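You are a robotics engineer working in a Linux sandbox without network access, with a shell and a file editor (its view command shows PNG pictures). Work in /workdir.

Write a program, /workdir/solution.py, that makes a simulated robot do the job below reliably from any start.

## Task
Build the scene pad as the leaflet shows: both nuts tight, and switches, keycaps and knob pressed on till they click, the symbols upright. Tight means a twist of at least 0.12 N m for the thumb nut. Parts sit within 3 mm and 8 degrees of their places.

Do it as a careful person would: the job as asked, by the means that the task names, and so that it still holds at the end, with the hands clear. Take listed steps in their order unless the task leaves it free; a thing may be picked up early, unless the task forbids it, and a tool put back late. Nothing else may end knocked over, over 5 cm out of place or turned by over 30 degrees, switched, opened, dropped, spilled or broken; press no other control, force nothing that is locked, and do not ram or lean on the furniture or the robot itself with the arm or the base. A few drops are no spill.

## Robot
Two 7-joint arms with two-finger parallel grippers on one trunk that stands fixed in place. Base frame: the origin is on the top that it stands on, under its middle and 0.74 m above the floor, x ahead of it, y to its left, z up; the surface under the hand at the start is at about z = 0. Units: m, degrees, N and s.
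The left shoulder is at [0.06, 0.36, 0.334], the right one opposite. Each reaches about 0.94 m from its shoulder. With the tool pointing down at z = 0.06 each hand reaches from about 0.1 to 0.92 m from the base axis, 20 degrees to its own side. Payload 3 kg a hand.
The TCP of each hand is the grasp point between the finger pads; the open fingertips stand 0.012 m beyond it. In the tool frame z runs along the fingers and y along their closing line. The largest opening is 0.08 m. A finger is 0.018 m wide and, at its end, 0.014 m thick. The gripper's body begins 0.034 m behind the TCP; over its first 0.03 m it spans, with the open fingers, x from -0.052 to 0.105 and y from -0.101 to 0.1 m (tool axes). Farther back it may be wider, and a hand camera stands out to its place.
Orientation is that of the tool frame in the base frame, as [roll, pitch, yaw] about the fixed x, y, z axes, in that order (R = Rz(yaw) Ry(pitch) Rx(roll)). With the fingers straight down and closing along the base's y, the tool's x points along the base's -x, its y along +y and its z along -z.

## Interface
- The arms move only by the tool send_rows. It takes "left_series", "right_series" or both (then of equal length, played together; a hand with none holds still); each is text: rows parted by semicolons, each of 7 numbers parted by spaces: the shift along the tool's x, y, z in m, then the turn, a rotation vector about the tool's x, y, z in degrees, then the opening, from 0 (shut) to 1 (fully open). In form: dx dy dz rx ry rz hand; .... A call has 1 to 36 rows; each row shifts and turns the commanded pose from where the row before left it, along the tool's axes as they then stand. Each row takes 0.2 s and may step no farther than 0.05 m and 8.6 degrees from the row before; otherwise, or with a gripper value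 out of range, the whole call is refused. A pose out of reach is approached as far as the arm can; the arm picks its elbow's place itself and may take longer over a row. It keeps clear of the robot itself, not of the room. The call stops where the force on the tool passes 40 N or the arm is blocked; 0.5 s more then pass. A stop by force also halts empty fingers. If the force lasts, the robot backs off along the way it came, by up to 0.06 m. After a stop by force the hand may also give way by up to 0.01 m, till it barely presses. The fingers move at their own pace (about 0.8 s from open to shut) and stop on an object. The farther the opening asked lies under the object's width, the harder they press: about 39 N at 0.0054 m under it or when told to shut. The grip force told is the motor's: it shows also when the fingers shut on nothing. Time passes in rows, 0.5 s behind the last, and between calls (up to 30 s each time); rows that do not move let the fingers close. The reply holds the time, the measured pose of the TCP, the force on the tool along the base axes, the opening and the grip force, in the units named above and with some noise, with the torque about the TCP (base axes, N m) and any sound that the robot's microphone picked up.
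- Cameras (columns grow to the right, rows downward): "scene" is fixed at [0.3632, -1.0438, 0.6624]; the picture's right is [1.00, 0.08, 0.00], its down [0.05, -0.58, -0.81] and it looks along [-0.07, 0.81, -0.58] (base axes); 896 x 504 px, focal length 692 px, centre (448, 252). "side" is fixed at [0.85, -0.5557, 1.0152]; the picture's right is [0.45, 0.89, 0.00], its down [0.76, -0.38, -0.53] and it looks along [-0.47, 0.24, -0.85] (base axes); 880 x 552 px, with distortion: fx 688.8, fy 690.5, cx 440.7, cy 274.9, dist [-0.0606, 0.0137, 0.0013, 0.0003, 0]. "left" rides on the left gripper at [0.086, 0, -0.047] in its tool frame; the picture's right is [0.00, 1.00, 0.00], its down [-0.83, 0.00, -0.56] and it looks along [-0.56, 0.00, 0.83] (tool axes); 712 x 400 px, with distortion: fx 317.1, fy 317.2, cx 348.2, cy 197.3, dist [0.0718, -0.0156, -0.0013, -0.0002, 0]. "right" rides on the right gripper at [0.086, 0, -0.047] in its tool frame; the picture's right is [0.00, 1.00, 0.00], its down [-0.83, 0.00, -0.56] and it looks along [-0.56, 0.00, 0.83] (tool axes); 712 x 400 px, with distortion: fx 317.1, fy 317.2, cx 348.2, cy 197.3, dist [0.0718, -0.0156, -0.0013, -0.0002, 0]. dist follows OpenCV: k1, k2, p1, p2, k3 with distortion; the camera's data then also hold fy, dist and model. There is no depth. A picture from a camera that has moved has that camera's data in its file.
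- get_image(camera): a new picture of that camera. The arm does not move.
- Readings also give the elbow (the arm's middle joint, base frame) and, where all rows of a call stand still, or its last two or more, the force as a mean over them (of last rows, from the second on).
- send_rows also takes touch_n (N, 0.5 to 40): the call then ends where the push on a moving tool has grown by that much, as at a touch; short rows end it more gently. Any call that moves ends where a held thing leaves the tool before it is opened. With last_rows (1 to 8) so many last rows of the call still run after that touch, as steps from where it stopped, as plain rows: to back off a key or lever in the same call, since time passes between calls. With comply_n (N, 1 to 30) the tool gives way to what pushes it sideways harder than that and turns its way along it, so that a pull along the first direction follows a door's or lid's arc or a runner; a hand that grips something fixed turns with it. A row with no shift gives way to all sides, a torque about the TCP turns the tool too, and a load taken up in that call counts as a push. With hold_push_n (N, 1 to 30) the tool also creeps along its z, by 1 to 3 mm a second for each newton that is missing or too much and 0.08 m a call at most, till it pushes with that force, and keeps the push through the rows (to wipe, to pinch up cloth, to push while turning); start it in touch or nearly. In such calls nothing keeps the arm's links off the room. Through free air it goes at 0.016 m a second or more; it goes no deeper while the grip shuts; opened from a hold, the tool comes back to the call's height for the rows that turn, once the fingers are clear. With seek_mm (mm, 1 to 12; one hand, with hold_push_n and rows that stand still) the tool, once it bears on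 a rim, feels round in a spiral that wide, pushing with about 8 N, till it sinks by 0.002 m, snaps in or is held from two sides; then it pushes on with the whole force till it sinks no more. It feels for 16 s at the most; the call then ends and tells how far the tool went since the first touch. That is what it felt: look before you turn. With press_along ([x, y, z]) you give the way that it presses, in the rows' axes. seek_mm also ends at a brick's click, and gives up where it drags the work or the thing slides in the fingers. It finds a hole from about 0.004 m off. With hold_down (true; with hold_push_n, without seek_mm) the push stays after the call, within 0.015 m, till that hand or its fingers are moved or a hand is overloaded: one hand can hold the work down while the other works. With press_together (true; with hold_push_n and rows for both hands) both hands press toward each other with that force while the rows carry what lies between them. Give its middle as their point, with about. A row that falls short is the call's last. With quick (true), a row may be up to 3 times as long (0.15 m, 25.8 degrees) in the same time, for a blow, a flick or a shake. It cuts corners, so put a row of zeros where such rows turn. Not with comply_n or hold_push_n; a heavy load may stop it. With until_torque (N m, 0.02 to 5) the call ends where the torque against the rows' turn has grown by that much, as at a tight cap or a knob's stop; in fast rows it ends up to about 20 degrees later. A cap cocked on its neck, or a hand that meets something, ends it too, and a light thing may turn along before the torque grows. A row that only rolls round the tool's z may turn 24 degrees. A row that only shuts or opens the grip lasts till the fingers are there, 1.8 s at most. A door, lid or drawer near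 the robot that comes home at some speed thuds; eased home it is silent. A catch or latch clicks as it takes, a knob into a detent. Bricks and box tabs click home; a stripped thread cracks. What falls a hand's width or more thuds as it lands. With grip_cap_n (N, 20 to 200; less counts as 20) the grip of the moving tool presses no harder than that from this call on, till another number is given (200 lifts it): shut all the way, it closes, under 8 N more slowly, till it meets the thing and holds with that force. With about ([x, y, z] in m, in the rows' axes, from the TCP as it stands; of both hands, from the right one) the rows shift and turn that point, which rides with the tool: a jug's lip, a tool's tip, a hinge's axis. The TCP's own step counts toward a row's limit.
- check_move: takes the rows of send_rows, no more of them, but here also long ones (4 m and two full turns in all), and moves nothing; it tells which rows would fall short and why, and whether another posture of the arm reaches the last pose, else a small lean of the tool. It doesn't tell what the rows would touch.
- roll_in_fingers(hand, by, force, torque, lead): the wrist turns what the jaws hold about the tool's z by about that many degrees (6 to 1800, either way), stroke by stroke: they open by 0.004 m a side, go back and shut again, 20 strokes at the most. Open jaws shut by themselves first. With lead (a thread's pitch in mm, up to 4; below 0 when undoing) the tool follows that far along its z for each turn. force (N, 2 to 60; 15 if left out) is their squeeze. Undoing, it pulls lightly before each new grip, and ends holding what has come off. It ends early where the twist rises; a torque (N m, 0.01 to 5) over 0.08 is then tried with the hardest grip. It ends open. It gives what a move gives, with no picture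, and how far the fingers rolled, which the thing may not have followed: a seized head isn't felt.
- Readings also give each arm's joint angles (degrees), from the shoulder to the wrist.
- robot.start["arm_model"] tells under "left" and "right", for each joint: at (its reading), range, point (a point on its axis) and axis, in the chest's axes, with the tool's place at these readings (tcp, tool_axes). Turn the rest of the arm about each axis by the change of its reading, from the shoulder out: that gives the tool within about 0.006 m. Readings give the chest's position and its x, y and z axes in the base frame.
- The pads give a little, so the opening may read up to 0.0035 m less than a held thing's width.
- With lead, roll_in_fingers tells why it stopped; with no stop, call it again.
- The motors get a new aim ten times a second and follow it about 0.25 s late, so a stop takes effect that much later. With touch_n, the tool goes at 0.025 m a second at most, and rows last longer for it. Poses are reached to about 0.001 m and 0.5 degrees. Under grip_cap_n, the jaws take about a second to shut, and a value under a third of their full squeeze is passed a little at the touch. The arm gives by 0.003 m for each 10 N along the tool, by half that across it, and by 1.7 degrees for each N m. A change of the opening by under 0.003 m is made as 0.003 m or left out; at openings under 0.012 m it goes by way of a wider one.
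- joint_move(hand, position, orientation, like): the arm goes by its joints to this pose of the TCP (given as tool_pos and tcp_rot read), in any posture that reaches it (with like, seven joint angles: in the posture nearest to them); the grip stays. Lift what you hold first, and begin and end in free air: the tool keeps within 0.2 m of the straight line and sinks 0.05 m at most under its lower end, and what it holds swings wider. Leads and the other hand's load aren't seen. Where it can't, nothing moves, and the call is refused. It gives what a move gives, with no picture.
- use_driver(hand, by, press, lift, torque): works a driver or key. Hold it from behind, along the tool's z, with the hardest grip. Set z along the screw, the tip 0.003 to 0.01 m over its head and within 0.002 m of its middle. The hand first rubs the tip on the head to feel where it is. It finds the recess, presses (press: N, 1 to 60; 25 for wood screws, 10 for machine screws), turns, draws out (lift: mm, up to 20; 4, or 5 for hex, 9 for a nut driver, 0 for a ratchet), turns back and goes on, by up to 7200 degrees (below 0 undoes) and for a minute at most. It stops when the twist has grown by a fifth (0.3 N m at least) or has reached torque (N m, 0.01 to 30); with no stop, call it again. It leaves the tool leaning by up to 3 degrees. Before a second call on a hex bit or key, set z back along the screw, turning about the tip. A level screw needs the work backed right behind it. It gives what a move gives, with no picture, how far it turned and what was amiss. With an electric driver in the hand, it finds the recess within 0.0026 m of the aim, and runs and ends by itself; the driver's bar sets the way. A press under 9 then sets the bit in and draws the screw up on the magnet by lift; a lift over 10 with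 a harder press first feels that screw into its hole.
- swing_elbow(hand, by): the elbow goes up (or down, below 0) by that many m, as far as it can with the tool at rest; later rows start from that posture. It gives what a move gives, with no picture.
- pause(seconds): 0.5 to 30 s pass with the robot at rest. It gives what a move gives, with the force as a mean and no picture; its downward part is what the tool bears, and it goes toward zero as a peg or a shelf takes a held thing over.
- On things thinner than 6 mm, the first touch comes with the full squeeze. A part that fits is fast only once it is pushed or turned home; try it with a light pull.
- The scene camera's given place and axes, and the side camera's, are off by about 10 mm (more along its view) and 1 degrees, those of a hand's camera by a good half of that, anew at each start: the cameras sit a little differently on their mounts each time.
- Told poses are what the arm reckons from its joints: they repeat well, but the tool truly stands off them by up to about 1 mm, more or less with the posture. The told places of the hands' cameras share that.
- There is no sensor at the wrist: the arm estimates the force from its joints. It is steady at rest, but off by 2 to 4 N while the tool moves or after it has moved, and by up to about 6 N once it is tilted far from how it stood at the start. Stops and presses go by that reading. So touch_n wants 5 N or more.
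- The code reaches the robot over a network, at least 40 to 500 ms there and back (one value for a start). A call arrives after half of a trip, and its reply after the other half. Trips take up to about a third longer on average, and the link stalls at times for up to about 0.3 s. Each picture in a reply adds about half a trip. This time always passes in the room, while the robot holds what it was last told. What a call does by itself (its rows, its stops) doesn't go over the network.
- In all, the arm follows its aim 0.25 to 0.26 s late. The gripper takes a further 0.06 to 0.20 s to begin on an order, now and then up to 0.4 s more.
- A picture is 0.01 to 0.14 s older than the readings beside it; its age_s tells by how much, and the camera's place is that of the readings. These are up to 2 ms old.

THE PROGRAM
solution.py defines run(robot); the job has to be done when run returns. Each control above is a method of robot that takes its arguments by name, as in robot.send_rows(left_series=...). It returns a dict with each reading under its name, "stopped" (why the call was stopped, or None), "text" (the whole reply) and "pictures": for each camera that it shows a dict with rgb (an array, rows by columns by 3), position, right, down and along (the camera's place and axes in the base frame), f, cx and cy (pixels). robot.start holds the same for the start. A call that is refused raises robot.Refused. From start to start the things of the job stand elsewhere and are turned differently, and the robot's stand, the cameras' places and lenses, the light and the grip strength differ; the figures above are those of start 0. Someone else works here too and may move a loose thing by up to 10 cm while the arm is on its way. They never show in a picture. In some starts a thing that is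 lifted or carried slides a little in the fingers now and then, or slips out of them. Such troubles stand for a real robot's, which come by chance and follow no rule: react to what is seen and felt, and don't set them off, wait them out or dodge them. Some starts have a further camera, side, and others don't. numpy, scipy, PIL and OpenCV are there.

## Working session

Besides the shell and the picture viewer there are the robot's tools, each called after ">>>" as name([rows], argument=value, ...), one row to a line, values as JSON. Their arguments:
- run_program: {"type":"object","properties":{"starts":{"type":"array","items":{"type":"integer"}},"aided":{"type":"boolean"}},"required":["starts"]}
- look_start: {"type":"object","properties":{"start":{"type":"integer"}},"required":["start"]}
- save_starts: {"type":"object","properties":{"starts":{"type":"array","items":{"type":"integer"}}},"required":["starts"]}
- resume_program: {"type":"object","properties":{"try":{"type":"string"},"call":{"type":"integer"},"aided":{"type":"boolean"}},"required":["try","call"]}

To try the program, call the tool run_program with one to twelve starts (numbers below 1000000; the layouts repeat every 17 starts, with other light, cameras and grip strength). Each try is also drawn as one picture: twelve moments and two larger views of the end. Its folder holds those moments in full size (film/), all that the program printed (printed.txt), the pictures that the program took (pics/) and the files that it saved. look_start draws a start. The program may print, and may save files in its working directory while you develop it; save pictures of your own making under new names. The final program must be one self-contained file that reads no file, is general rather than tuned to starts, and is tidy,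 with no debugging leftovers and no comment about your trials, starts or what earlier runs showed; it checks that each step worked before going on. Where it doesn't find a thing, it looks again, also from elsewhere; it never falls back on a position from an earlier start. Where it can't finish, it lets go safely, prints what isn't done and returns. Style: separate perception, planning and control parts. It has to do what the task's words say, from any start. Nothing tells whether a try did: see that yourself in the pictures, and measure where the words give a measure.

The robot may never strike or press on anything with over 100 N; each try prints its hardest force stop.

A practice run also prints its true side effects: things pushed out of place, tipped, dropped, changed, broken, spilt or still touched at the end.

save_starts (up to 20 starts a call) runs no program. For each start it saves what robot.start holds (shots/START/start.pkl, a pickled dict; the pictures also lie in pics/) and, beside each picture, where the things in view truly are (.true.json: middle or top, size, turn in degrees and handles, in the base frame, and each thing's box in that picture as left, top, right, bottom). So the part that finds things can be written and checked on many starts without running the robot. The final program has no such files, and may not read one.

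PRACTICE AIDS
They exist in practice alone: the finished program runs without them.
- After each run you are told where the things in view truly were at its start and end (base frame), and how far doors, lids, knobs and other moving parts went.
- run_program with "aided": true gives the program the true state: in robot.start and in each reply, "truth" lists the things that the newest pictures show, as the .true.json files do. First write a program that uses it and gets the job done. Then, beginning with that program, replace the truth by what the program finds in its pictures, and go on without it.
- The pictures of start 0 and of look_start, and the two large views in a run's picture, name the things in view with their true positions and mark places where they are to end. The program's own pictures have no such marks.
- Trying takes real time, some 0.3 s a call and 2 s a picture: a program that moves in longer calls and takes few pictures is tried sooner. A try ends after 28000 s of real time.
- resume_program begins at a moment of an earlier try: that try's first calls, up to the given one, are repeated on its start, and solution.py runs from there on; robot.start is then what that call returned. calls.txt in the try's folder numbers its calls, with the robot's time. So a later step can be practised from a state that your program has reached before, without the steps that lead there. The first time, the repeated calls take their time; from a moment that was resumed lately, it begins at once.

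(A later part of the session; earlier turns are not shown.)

View /workdir/tmp/m0.png

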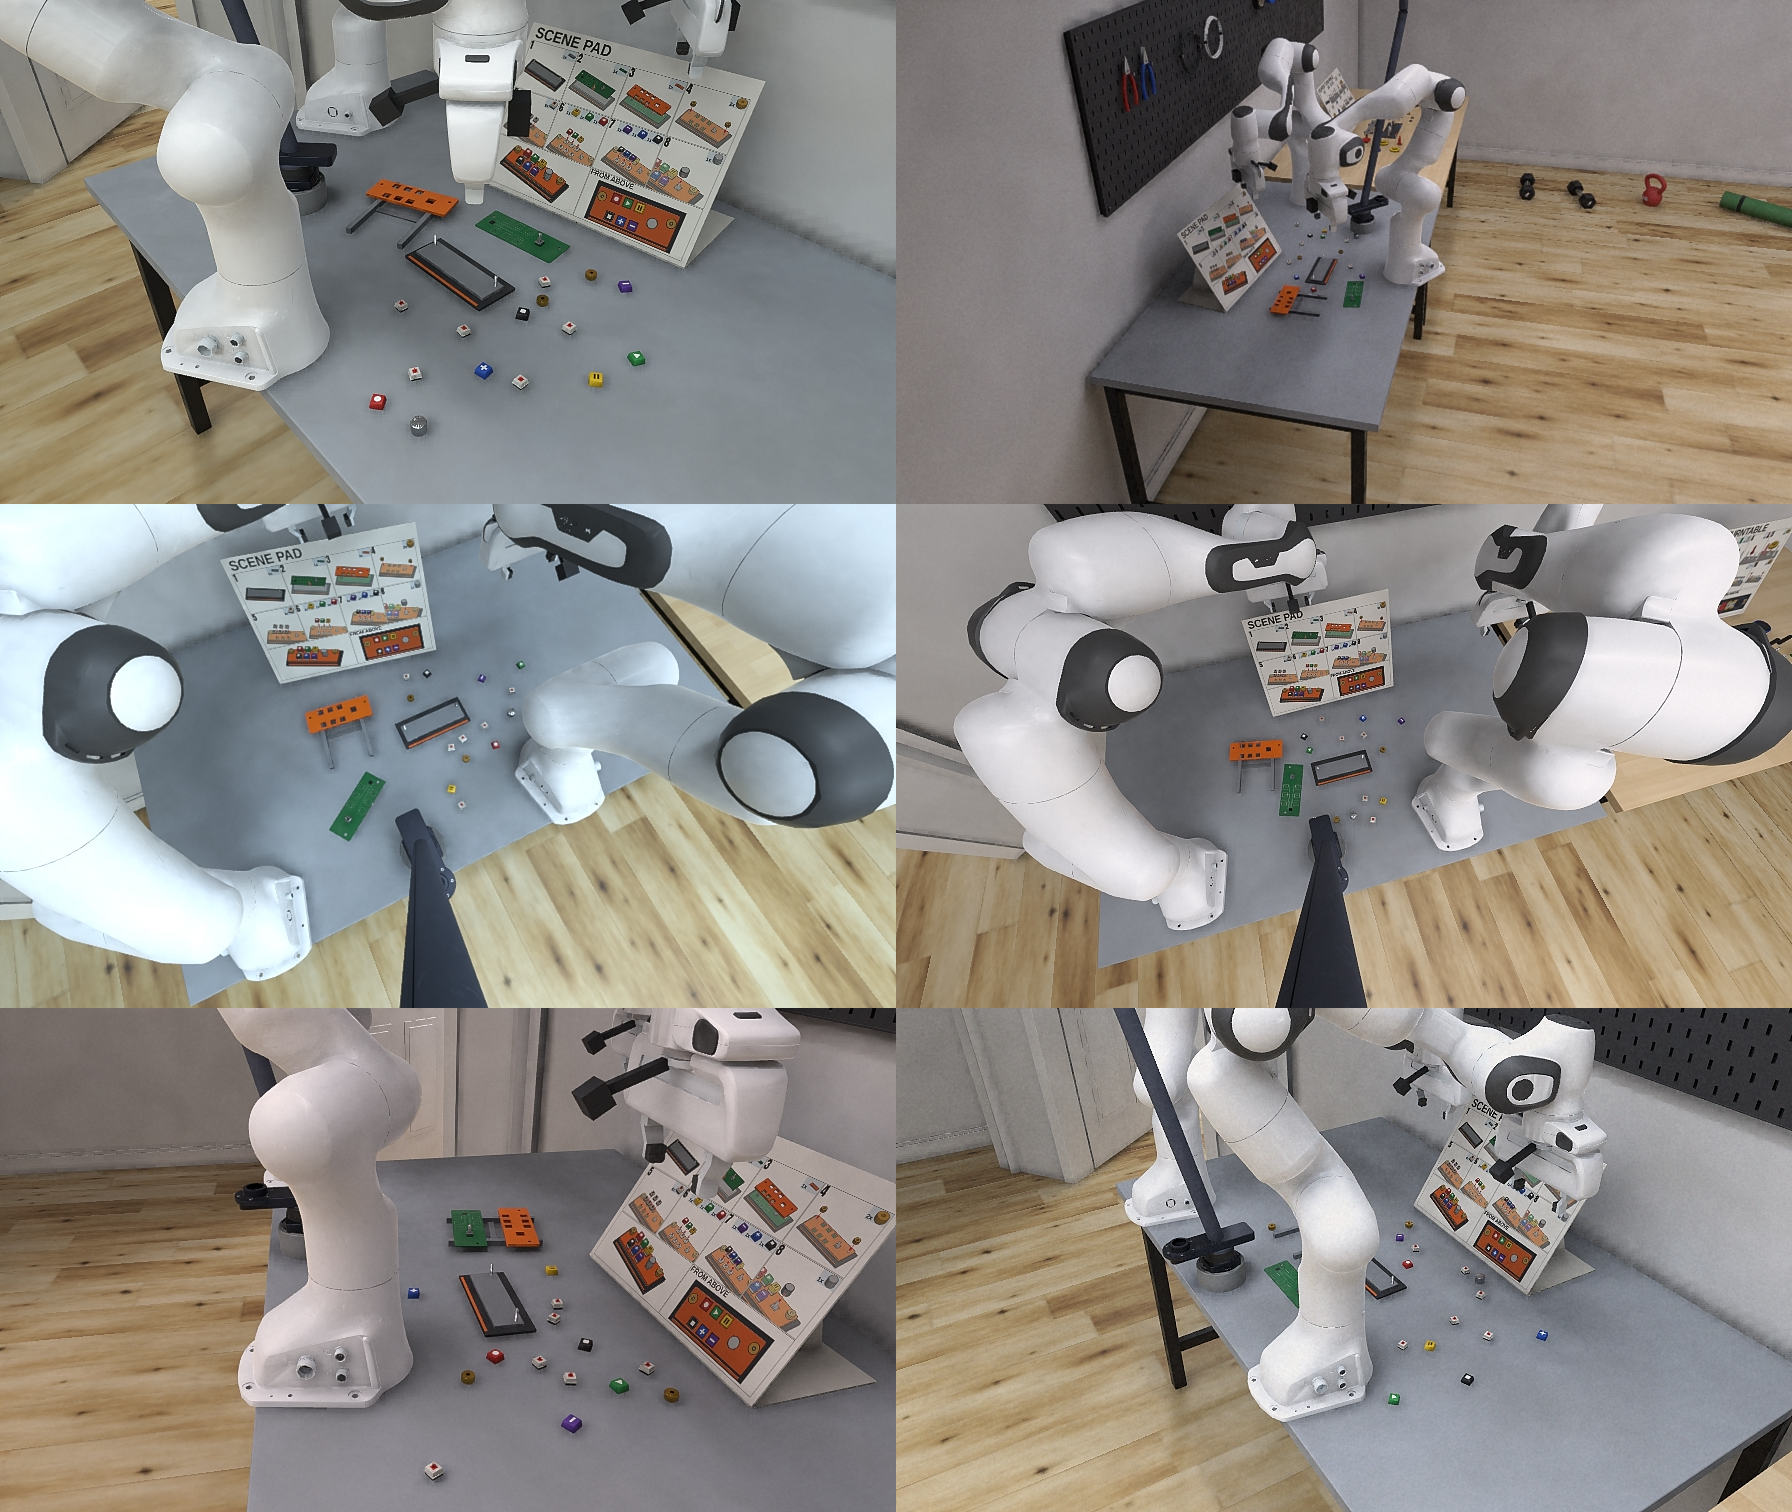

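View /workdir/tmp/m1.png

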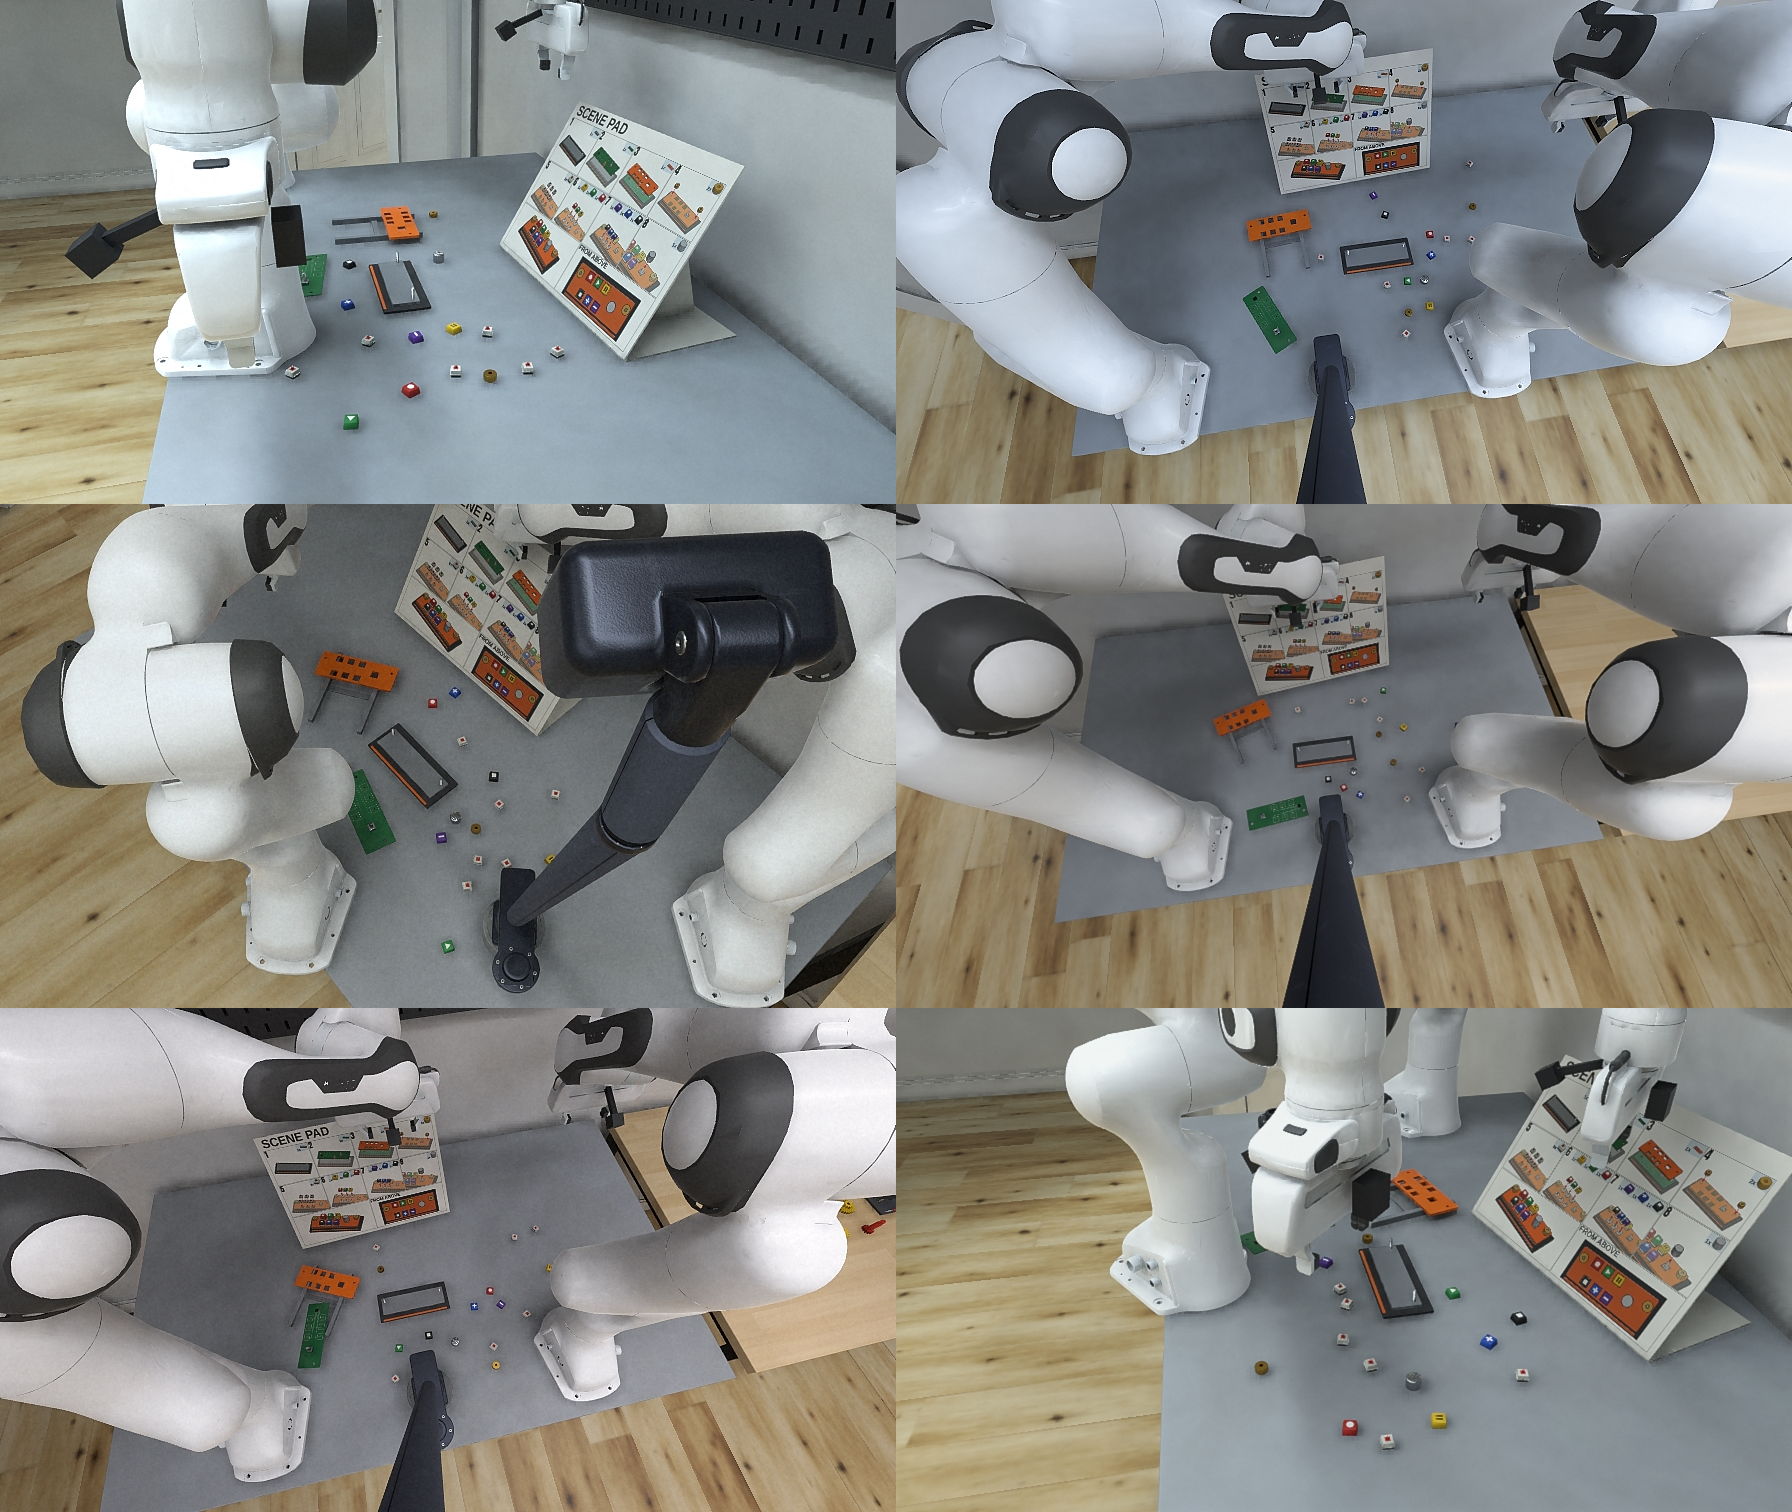

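View /workdir/tmp/m2.png

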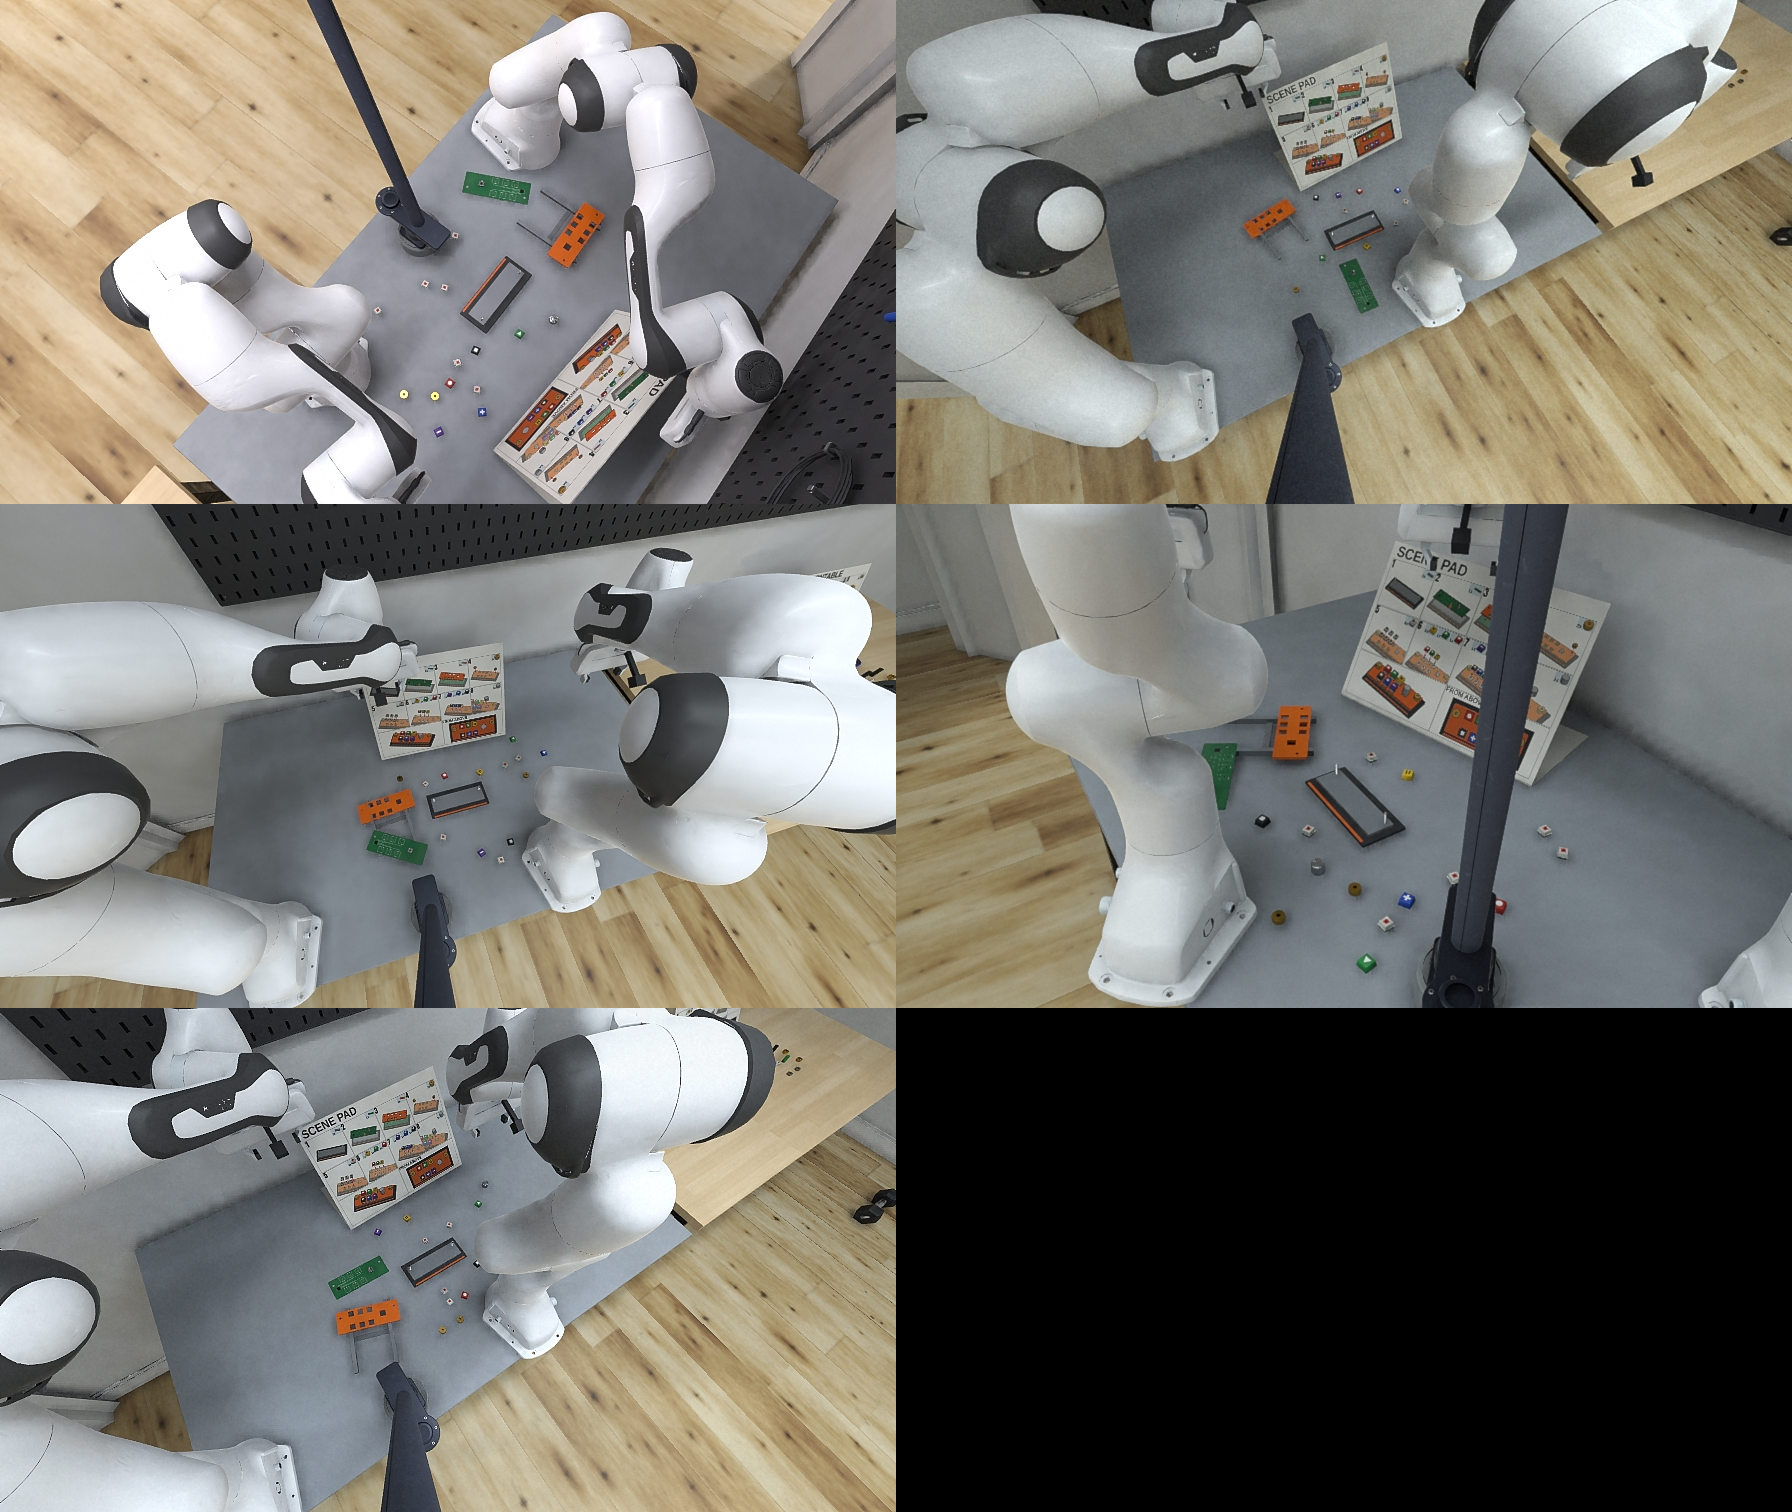

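```bash
mkdir -p /workdir/dev && cd /workdir && cat > dev/base0.py <<'EOF'
import numpy as np, cv2, time, json, pickle
from scipy.spatial.transform import Rotation as Rot

CAM_P = np.array([0.086, 0, -0.047])
CAM_R = np.array([[0, 1, 0], [-0.8274, 0, -0.5617], [-0.5617, 0, 0.8274]]).T   # columns right, down, along in tool axes

def rz(a):
    return Rot.from_euler('z', a, degrees=True).as_matrix()
DOWN = np.diag([-1., 1, -1])
def pose(r, h):
    return np.array(r[h + '_tool_pos']), Rot.from_euler('xyz', r[h + '_tcp_rot'], degrees=True).as_matrix()
def tool_for_cam(target, along, dist, right):
    along = np.array(along, float); along /= np.linalg.norm(along)
    right = np.array(right, float); right -= along * (right @ along); right /= np.linalg.norm(right)
    Rc = np.column_stack([right, np.cross(along, right), along])
    R = Rot.from_matrix(Rc @ CAM_R.T).as_matrix()
    return np.array(target) - dist * along - R @ CAM_P, R

class Arm:
    def __init__(s, robot, h):
        s.robot, s.h, s.r, s.g = robot, h, robot.start, 1.0
    def rows(s, p0, R0, p, R, g, step=0.04, turn=8):
        rv = Rot.from_matrix(R0.T @ R).as_rotvec(degrees=True)
        n = int(max(1, np.ceil(np.linalg.norm(p - p0) / step), np.ceil(np.linalg.norm(rv) / turn)))
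        out = []
        for i in range(n):
            Ri = R0 @ Rot.from_rotvec(rv * i / n, degrees=True).as_matrix()
            out.append([*(Ri.T @ (p - p0) / n), *(rv / n), g])
        return out
    def send(s, rows, **kw):
        for i in range(0, len(rows), 36):
            txt = '; '.join(' '.join('%.6f' % v for v in r) for r in rows[i:i + 36])
            s.r = s.robot.send_rows(**{s.h + '_series': txt}, **kw)
            if s.r['stopped']:
                print('stopped', s.r['stopped']); break
        return s.r
    def go(s, p, R, g=None, step=0.04, **kw):
        if g is not None: s.g = g
        p0, R0 = pose(s.r, s.h)
        s.send(s.rows(p0, R0, np.array(p, float), R, s.g, step), **kw)
        p1, R1 = pose(s.r, s.h)
        print('go', s.h, np.round(p, 4), 'err mm', np.round((p1 - p) * 1e3, 1), 'deg', np.round(Rot.from_matrix(R.T @ R1).as_rotvec(degrees=True), 2), s.r[s.h + '_joint angles'], 't', s.r['time_s'])
        return s.r
    def look(s, name=None):
        r = s.robot.get_image(camera=s.h)
        return r
EOF
cat dev/base0.py > solution.py; cat >> solution.py <<'EOF'

def run(robot):
    L, R_ = Arm(robot, 'left'), Arm(robot, 'right')
    c = np.array([0.557, -0.018, 0.133]); ex = rz(-83)[:, 0]; ey = rz(-83)[:, 1]
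    up = ey * 0.134 / 0.297 + np.array([0, 0, 0.265 / 0.297])
    n = np.cross(ex, up)
    mid = c - 0.03 * ey
    t0 = time.time()
    r = L.go([0.3, 0.05, 0.35], DOWN)
    print(r['text']); print(r.keys(), r['pictures'].keys() if r.get('pictures') else None)
    for a, b, d in [(0, 0.02, 0.28), (-0.11, 0.07, 0.14), (0, 0.07, 0.14), (0.11, 0.07, 0.14), (0.11, 0, 0.14), (0, 0, 0.14), (-0.11, 0, 0.14), (-0.11, -0.08, 0.14), (0.1, -0.08, 0.14)]:
        p, R = tool_for_cam(mid + a * ex + b * up, -n, d, -ex)
        L.go(p, R)
        r = L.look()
        print(time.time() - t0)
    print(r['text']); print(r.keys()); print({k: v for k, v in r['pictures']['left'].items() if k != 'rgb'})
    print(r.get('truth'))
EOF
```

```text
(no output)
```

>>> run_program(starts=[9], aided=true)

```text
start 9: the program ran to its end; ended at 17 s after 19 calls; force stops 0; side effects: none; picture: runs/002_start9/film.png
truly, at the start (base frame, m): scene pad board middle [0.07, 0.146, 0.012], turned 97.0 degrees; switch plate middle [0.363, 0.225, 0.015], turned -72.0 degrees; thumb nut middle [0.256, -0.164, 0.006], turned -44.0 degrees; thumb nut middle [0.165, -0.189, 0.006], turned -163.0 degrees; key switch middle [0.057, -0.205, 0.008], turned -146.0 degrees; key switch middle [0.371, -0.14, 0.008], turned 27.0 degrees; key switch middle [0.131, -0.264, 0.008], turned -165.0 degrees; key switch middle [0.373, -0.102, 0.008], turned -18.0 degrees; record keycap middle [0.114, -0.041, 0.005], turned -157.0 degrees; play keycap middle [0.399, -0.204, 0.005], turned -105.0 degrees; pause keycap middle [0.268, -0.24, 0.005], turned -145.0 degrees; stop keycap middle [0.143, -0.001, 0.005], turned 0.0 degrees; plus keycap middle [0.087, -0.082, 0.005], turned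 142.0 degrees; volume knob middle [0.154, -0.074, 0.008], turned 25.0 degrees; leaflet middle [0.557, -0.018, 0.133], turned -83.0 degrees; parts rest middle [0.319, 0.211, 0.006], turned -72.0 degrees
truly, at the end (base frame, m): scene pad board middle [0.07, 0.146, 0.012], turned 97.0 degrees; switch plate middle [0.363, 0.225, 0.015], turned -72.0 degrees; thumb nut middle [0.256, -0.164, 0.006], turned -44.0 degrees; thumb nut middle [0.165, -0.189, 0.006], turned -163.0 degrees; key switch middle [0.057, -0.205, 0.008], turned -146.0 degrees; key switch middle [0.371, -0.14, 0.008], turned 27.0 degrees; key switch middle [0.131, -0.264, 0.008], turned -165.0 degrees; key switch middle [0.373, -0.102, 0.008], turned -18.0 degrees; record keycap middle [0.114, -0.041, 0.005], turned -157.0 degrees; play keycap middle [0.399, -0.204, 0.005], turned -105.0 degrees; pause keycap middle [0.268, -0.24, 0.005], turned -145.0 degrees; stop keycap middle [0.143, -0.001, 0.005], turned 0.0 degrees; plus keycap middle [0.087, -0.082, 0.005], turned 142.0 degrees; volume knob middle [0.154, -0.074, 0.008], turned 25.0 degrees; leaflet middle [0.557, -0.018, 0.133], turned -83.0 degrees; scene pad base middle [0.225, 0.0, 0.017], turned -90.0 degrees
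n': array([0.4495, 0.052 , 0.8918]), 'along': array([ 0.8848,  0.1117, -0.4524]), 'f': 317.1, 'cx': 348.2, 'cy': 197.3, 'fy': 317.2, 'dist': array([ 0.0718, -0.0156, -0.0013, -0.0002,  0.    ]), 'model': 'radial', 'age_s': 0.03}
[{'name': 'scene pad board', 'centre': [0.07, 0.146, 0.012], 'size': [0.16, 0.058, 0.026], 'yaw': 97.0, 'tilt': 4, 'foot_top_z': [-0.003, 0.027]}, {'name': 'switch plate', 'centre': [0.363, 0.225, 0.015], 'size': [0.16, 0.058, 0.005], 'yaw': -72.0, 'tilt': 0, 'foot_top_z': [0.012, 0.017]}, {'name': 'thumb nut', 'centre': [0.256, -0.164, 0.006], 'size': [0.018, 0.018, 0.011], 'yaw': -44.0, 'tilt': 0, 'foot_top_z': [0.0, 0.011]}, {'name': 'thumb nut', 'centre': [0.165, -0.189, 0.006], 'size': [0.018, 0.018, 0.011], 'yaw': -163.0, 'tilt': 0, 'foot_top_z': [0.0, 0.011]}, {'name': 'key switch', 'centre': [0.057, -0.205, 0.008], 'size': [0.016, 0.016, 0.015], 'yaw': -146.0, 'tilt': 0, 'foot_top_z': [0.0, 0.015]}, {'name': 'key switch', 'centre': [0.371, -0.14, 0.008], 'size': [0.016, 0.016, 0.015], 'yaw': 27.0, 'tilt': 0, 'foot_top_z': [0.0, 0.015]}, {'name': 'key switch', 'centre': [0.131, -0.264, 0.008], 'size': [0.016, 0.016, 0.015], 'yaw': -165.0, 'tilt': 0, 'foot_top_z': [0.0, 0.015]}, {'name': 'key switch', 'centre': [0.373, -0.102, 0.008], 'size': [0.016, 0.016, 0.015], 'yaw': -18.0, 'tilt': 0, 'foot_top_z': [0.0, 0.015]}, {'name': 'record keycap', 'centre': [0.114, -0.041, 0.005], 'size': [0.018, 0.018, 0.01], 'yaw': -157.0, 'tilt': 0, 'foot_top_z': [0.0, 0.01]}, {'name': 'play keycap', 'centre': [0.399, -0.204, 0.005], 'size': [0.018, 0.018, 0.01], 'yaw': -105.0, 'tilt': 0, 'foot_top_z': [0.0, 0.01]}, {'name': 'pause keycap', 'centre': [0.268, -0.24, 0.005], 'size': [0.018, 0.018, 0.01], 'yaw': -145.0, 'tilt': 0, 'foot_top_z': [0.0, 0.01]}, {'name':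 'stop keycap', 'centre': [0.143, -0.001, 0.005], 'size': [0.018, 0.018, 0.01], 'yaw': 0.0, 'tilt': 0, 'foot_top_z': [0.0, 0.01]}, {'name': 'plus keycap', 'centre': [0.087, -0.082, 0.005], 'size': [0.018, 0.018, 0.01], 'yaw': 142.0, 'tilt': 0, 'foot_top_z': [0.0, 0.01]}, {'name': 'volume knob', 'centre': [0.154, -0.074, 0.008], 'size': [0.02, 0.02, 0.016], 'yaw': 25.0, 'tilt': 0, 'foot_top_z': [0.0, 0.016]}, {'name': 'leaflet', 'centre': [0.557, -0.018, 0.133], 'size': [0.42, 0.193, 0.265], 'yaw': -83.0, 'tilt': 0, 'foot_top_z': [0.0, 0.265]}, {'name': 'scene pad base', 'centre': [0.225, 0.0, 0.017], 'size': [0.176, 0.076, 0.034], 'yaw': -90.0, 'tilt': 0, 'foot_top_z': [0.0, 0.034]}]
```

```bash
cd /workdir; ls -R runs/002_start9 | head -70; cut -c1-400 runs/002_start9/printed.txt; cat runs/002_start9/calls.txt | cut -c1-200
```

```text
runs/002_start9:
calls.txt
film
film.png
pics
printed.txt
solution.py

runs/002_start9/film:
00_0s.png
01_0s.png
02_5s.png
03_5s.png
04_5s.png
05_11s.png
06_11s.png
07_16s.png
08_16s.png
09_16s.png
10_17s.png
11_17s.png

runs/002_start9/pics:
000_left.json
000_left.png
000_right.json
000_right.png
000_scene.json
000_scene.png
003_left.json
003_left.png
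006_left.json
006_left.png
008_left.json
008_left.png
010_left.json
010_left.png
012_left.json
012_left.png
015_left.json
015_left.png
017_left.json
017_left.png
019_left.json
019_left.png
022_left.json
022_left.png
go left [0.3  0.05 0.35] err mm [-0.6 -0.1  0.5] deg [ 0.1 -0.2 -0.1] [40.5, -29.0, 10.9, 144.4, 5.7, 64.1, 47.6] t 1.8
time_s: 1.8
left_tool_pos: [0.2994, 0.0499, 0.3505]
left_tcp_rot: [-179.9, 0.2, -179.9]
left_force: [1.1, 0.1, 1.7]
left_moment: [0.14, 0.08, -0.08]
left_finger_gap: 0.08
left_finger_force: 0.1
left_joint angles: [40.5, -29.0, 10.9, 144.4, 5.7, 64.1, 47.6]
left_elbow: [-0.0128, 0.4019, 0.6498]
right_tool_pos: [0.4197, -0.4323, 0.3194]
right_tcp_rot: [180.0, 0.0, -179.9]
right_force: [0.1, 0.2, 0.0]
right_moment: [-0.01, 0.05, -0.03]
right_finger_gap: 0.08
right_finger_force: 0.0
right_joint angles: [-12.2, -31.5, 0.8, 151.4, 0.5, 60.1, -11.8]
right_elbow: [-0.0321, -0.3389, 0.6469]
left joints allow a turn about the tool's z of: [320.0, -110.0]
chest position: [0.0001, -0.0001, 0.3339]
chest axes: [[1.0, 0.0, 0.0], [0.0, 1.0, 0.0], [0.0, 0.0, 1.0]]
head pan, tilt: [-7.7, 70.0]
dict_keys(['stopped', 'text', 'time_s', 'left_tool_pos', 'left_tcp_rot', 'left_force', 'left_moment', 'left_finger_gap', 'left_finger_force', 'left_joint angles', 'left_elbow', 'right_tool_pos', 'right_tcp_rot', 'right_force', 'right_moment', 'right_finger_gap', 'right_finger_force', 'right_joint angles', 'right_elbow', "left joints allow a turn about the tool's z of", 'chest position', 'chest axe
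go left [ 0.3854 -0.0391  0.2778] err mm [ 0.5 -0.1 -1.6] deg [-0.01  0.3   0.35] [25.2, -6.6, 30.2, 138.3, -36.1, 39.3, 89.1] t 3.4
3.893634557723999
go left [0.5184 0.0881 0.2592] err mm [-0.8  0.5  0.5] deg [ 0.05 -0.1  -0.09] [14.0, -3.8, 17.5, 140.8, -41.8, 25.3, 74.2] t 5.4
6.273858547210693
go left [ 0.5318 -0.0211  0.2592] err mm [ 1.  -1.1 -0. ] deg [-0.25 -0.1  -0.09] [19.9, 9.6, 22.4, 123.5, -45.6, 36.3, 83.4] t 6.9
8.398868560791016
go left [ 0.5452 -0.1303  0.2592] err mm [-0.   1.1  0.7] deg [-0.25  0.   -0.09] [28.4, 24.0, 23.5, 103.2, -47.6, 47.6, 86.9] t 8.4
10.488377809524536
go left [ 0.5139 -0.1341  0.1968] err mm [-0.9 -0.8 -0.3] deg [ 0.45 -0.1  -0.26] [31.6, 26.8, 21.3, 108.0, -53.8, 42.5, 96.4] t 9.7
12.355007648468018
go left [ 0.5005 -0.0249  0.1968] err mm [0.8 0.5 0.4] deg [0.15 0.1  0.26] [24.4, 13.1, 18.8, 127.8, -55.2, 31.6, 94.9] t 11.2
14.22314190864563
go left [0.4871 0.0842 0.1968] err mm [-1.  -0.4  0.6] deg [-0.  0. -0.] [18.1, 1.3, 14.1, 143.9, -58.6, 21.4, 92.2] t 12.7
16.233027458190918
go left [0.4513 0.0798 0.1254] err mm [ 0.4  0.2 -0.1] deg [-0.2 -0.1 -0. ] [20.6, 9.9, 13.2, 143.8, -80.9, 20.9, 116.2] t 14.2
17.86513352394104
go left [ 0.4769 -0.1286  0.1254] err mm [-0.8  0.3 -0.6] deg [-0.4  0.2  0. ] [33.1, 31.2, 21.1, 112.1, -62.8, 39.8, 107.5] t 16.2
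21.151779174804688
taken
dict_keys(['stopped', 'text', 'taken', 'truth', 'pictures'])
{'position': array([ 0.3796, -0.1398,  0.1246]), 'right': array([-0.1231,  0.9924,  0.0041]), 'down': array([0.4495, 0.052 , 0.8918]), 'along': array([ 0.8848,  0.1117, -0.4524]), 'f': 317.1, 'cx': 348.2, 'cy': 197.3, 'fy': 317.2, 'dist': array([ 0.0718, -0.0156, -0.0013, -0.0002,  0.    ]), 'model': 'radial', 'age_s': 0.03}
[{'name': 'scene pad board', 'centre': [0.07, 0.146, 0.012], 'size': [0.16, 0.058, 0.026], 'yaw': 97.0, 'tilt': 4, 'foot_top_z': [-0.003, 0.027]}, {'name': 'switch plate', 'centre': [0.363, 0.225, 0.015], 'size': [0.16, 0.058, 0.005], 'yaw': -72.0, 'tilt': 0, 'foot_top_z': [0.012, 0.017]}, {'name': 'thumb nut', 'centre': [0.256, -0.164, 0.006], 'size': [0.018, 0.018, 0.011], 'yaw': -44.0, 'tilt': 
1 1.8 s send_rows
2 3.4 s send_rows
3 3.5 s get_image
4 5.4 s send_rows
5 5.6 s get_image
6 6.9 s send_rows
7 7.1 s get_image
8 8.4 s send_rows
9 8.6 s get_image
10 9.7 s send_rows
11 9.8 s get_image
12 11.2 s send_rows
13 11.3 s get_image
14 12.7 s send_rows
15 12.8 s get_image
16 14.2 s send_rows
17 14.3 s get_image
18 16.2 s send_rows
19 16.4 s get_image
```

```bash
cd /workdir; python3 -c "
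from PIL import Image
import glob
fs=sorted(glob.glob('runs/002_start9/pics/0*_left.png'))[1:]
ims=[Image.open(f).rotate(180) for f in fs]
ims[0].resize((1424,800),Image.LANCZOS).save('tmp/a.png')
W=Image.new('RGB',(712*2,400*3))
for j,im in enumerate([ims[1],ims[3],ims[6],ims[4],ims[7],ims[8]]):
    W.paste(im,((j%2)*712,(j//2)*400))
W.save('tmp/b.png')
"
```

```text
(no output)
```

View /workdir/tmp/a.png

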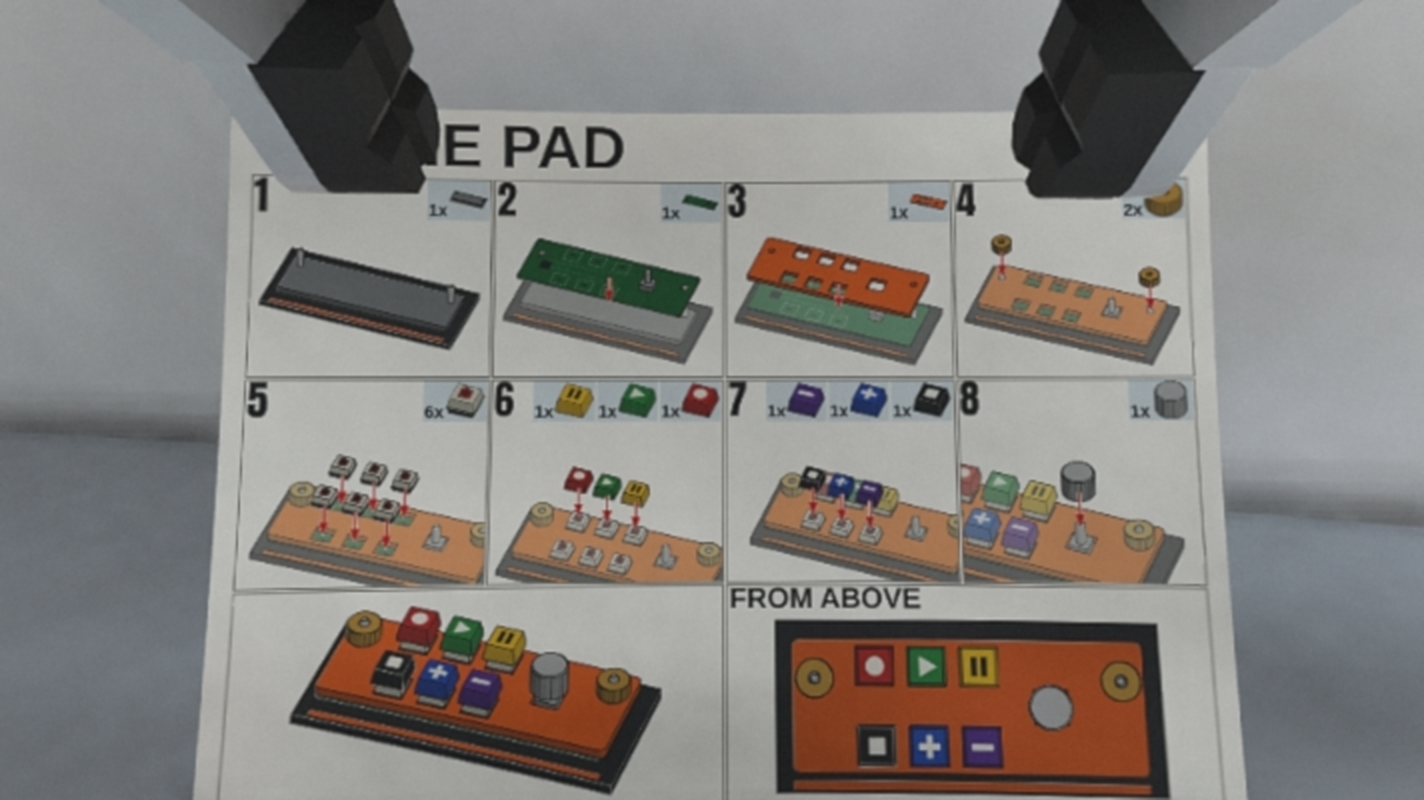

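View /workdir/tmp/b.png

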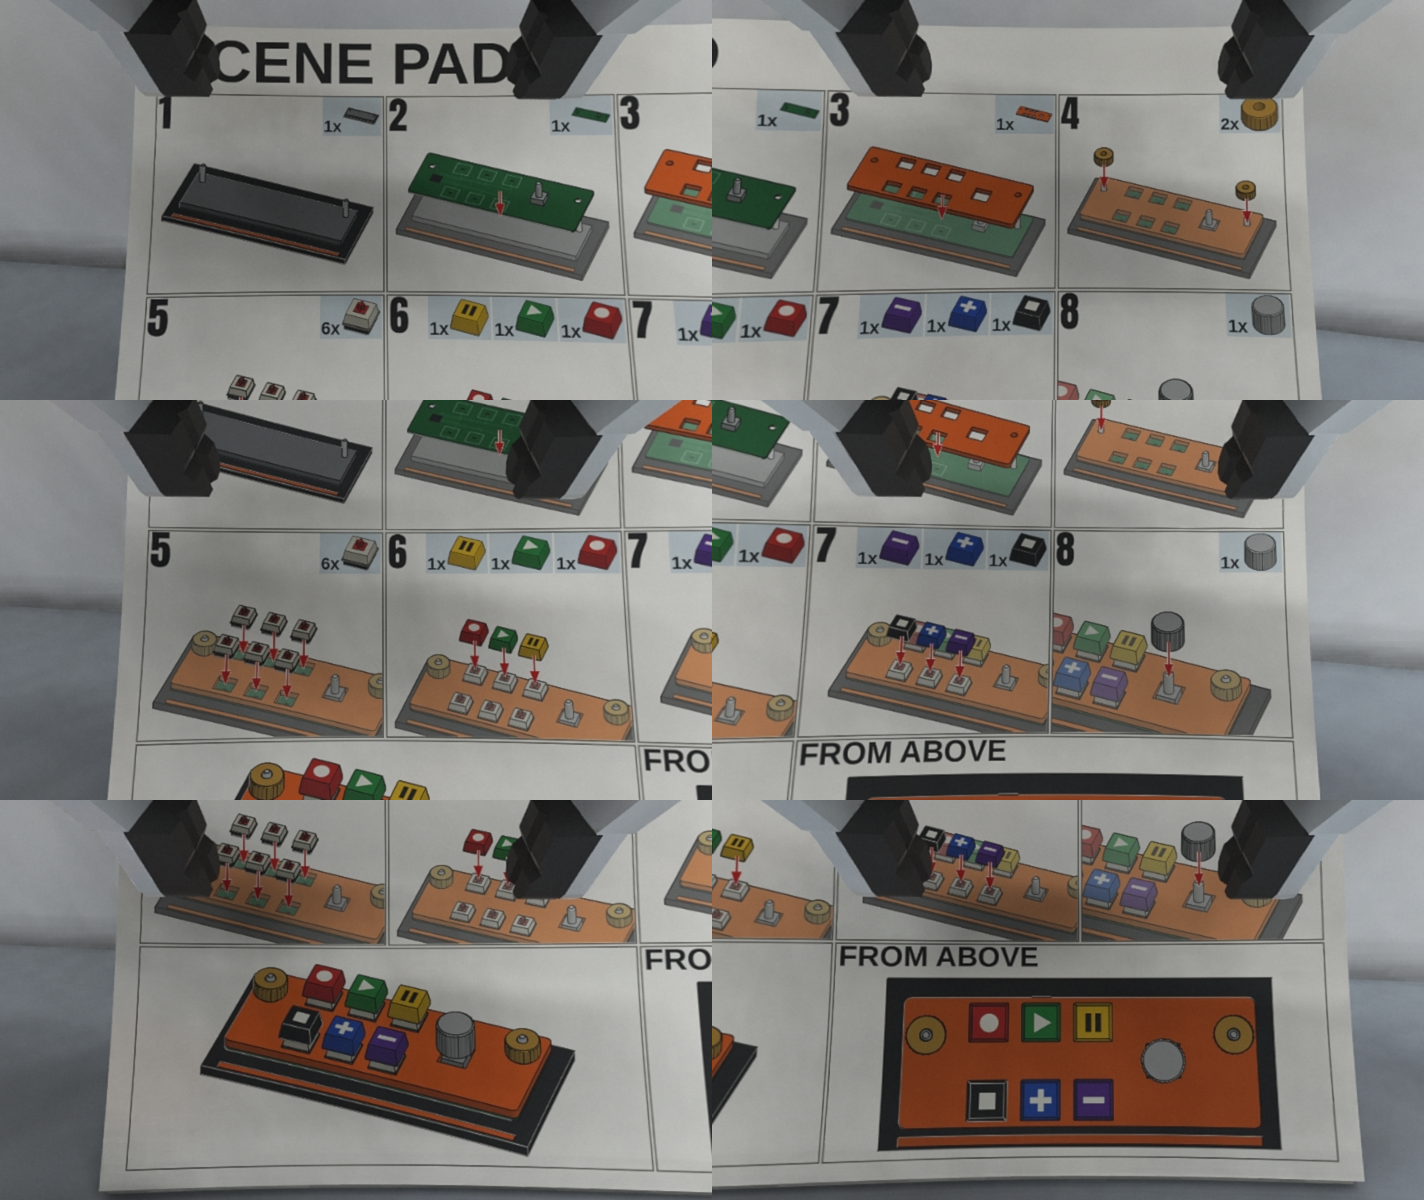

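```bash
cd /workdir; cat dev/base0.py > solution.py; cat >> solution.py <<'EOF'

def run(robot):
    L, A = Arm(robot, 'left'), Arm(robot, 'right')
    L.go([0.35, 0.35, 0.36], DOWN)
    A.r = L.r
    log = []
    def shot(tag):
        r = robot.get_image(camera='right')
        log.append(dict(tag=tag, pic=r['pictures']['right'], truth=r['truth'], pose=pose(A.r, 'right'), joints=A.r['right_joint angles']))
        return r
    A.go([0.33, -0.2, 0.2], DOWN)
    T = {}
    for y in (-0.2, -0.1, -0.35):
        A.go([0.33, y, 0.2], DOWN)
        for t in shot('survey')['truth']:
            T[t['name']] = t
    for k, v in T.items(): print(v)
    def view(tag, c, yaw, el, d):
        a = rz(yaw) @ np.array([np.sin(np.radians(el)), 0, -np.cos(np.radians(el))])
        p, R = tool_for_cam(c, a, d, rz(yaw)[:, 1])
        A.go(p, R); shot(tag)
    for name in ['scene pad base', 'scene pad board', 'switch plate']:
        c = np.array(T[name]['centre'])
        for yaw, el, d in [(0, 34, 0.16), (40, 34, 0.16), (80, 34, 0.16), (-40, 34, 0.16), (-80, 34, 0.16), (0, 0, 0.14), (0, 15, 0.14), (0, 55, 0.17)]:
            if name != 'scene pad base' and el == 55: continue
            view(name, c, yaw, el, d)
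    for name in ['key switch', 'thumb nut', 'play keycap', 'volume knob']:
        if name not in T: continue
        c = np.array(T[name]['centre'])
        for yaw, el, d in [(0, 34, 0.13), (-45, 34, 0.13), (0, 5, 0.12)]:
            view(name, c, yaw, el, d)
    pickle.dump(log, open('log.pkl', 'wb'))
EOF
```

```text
(no output)
```

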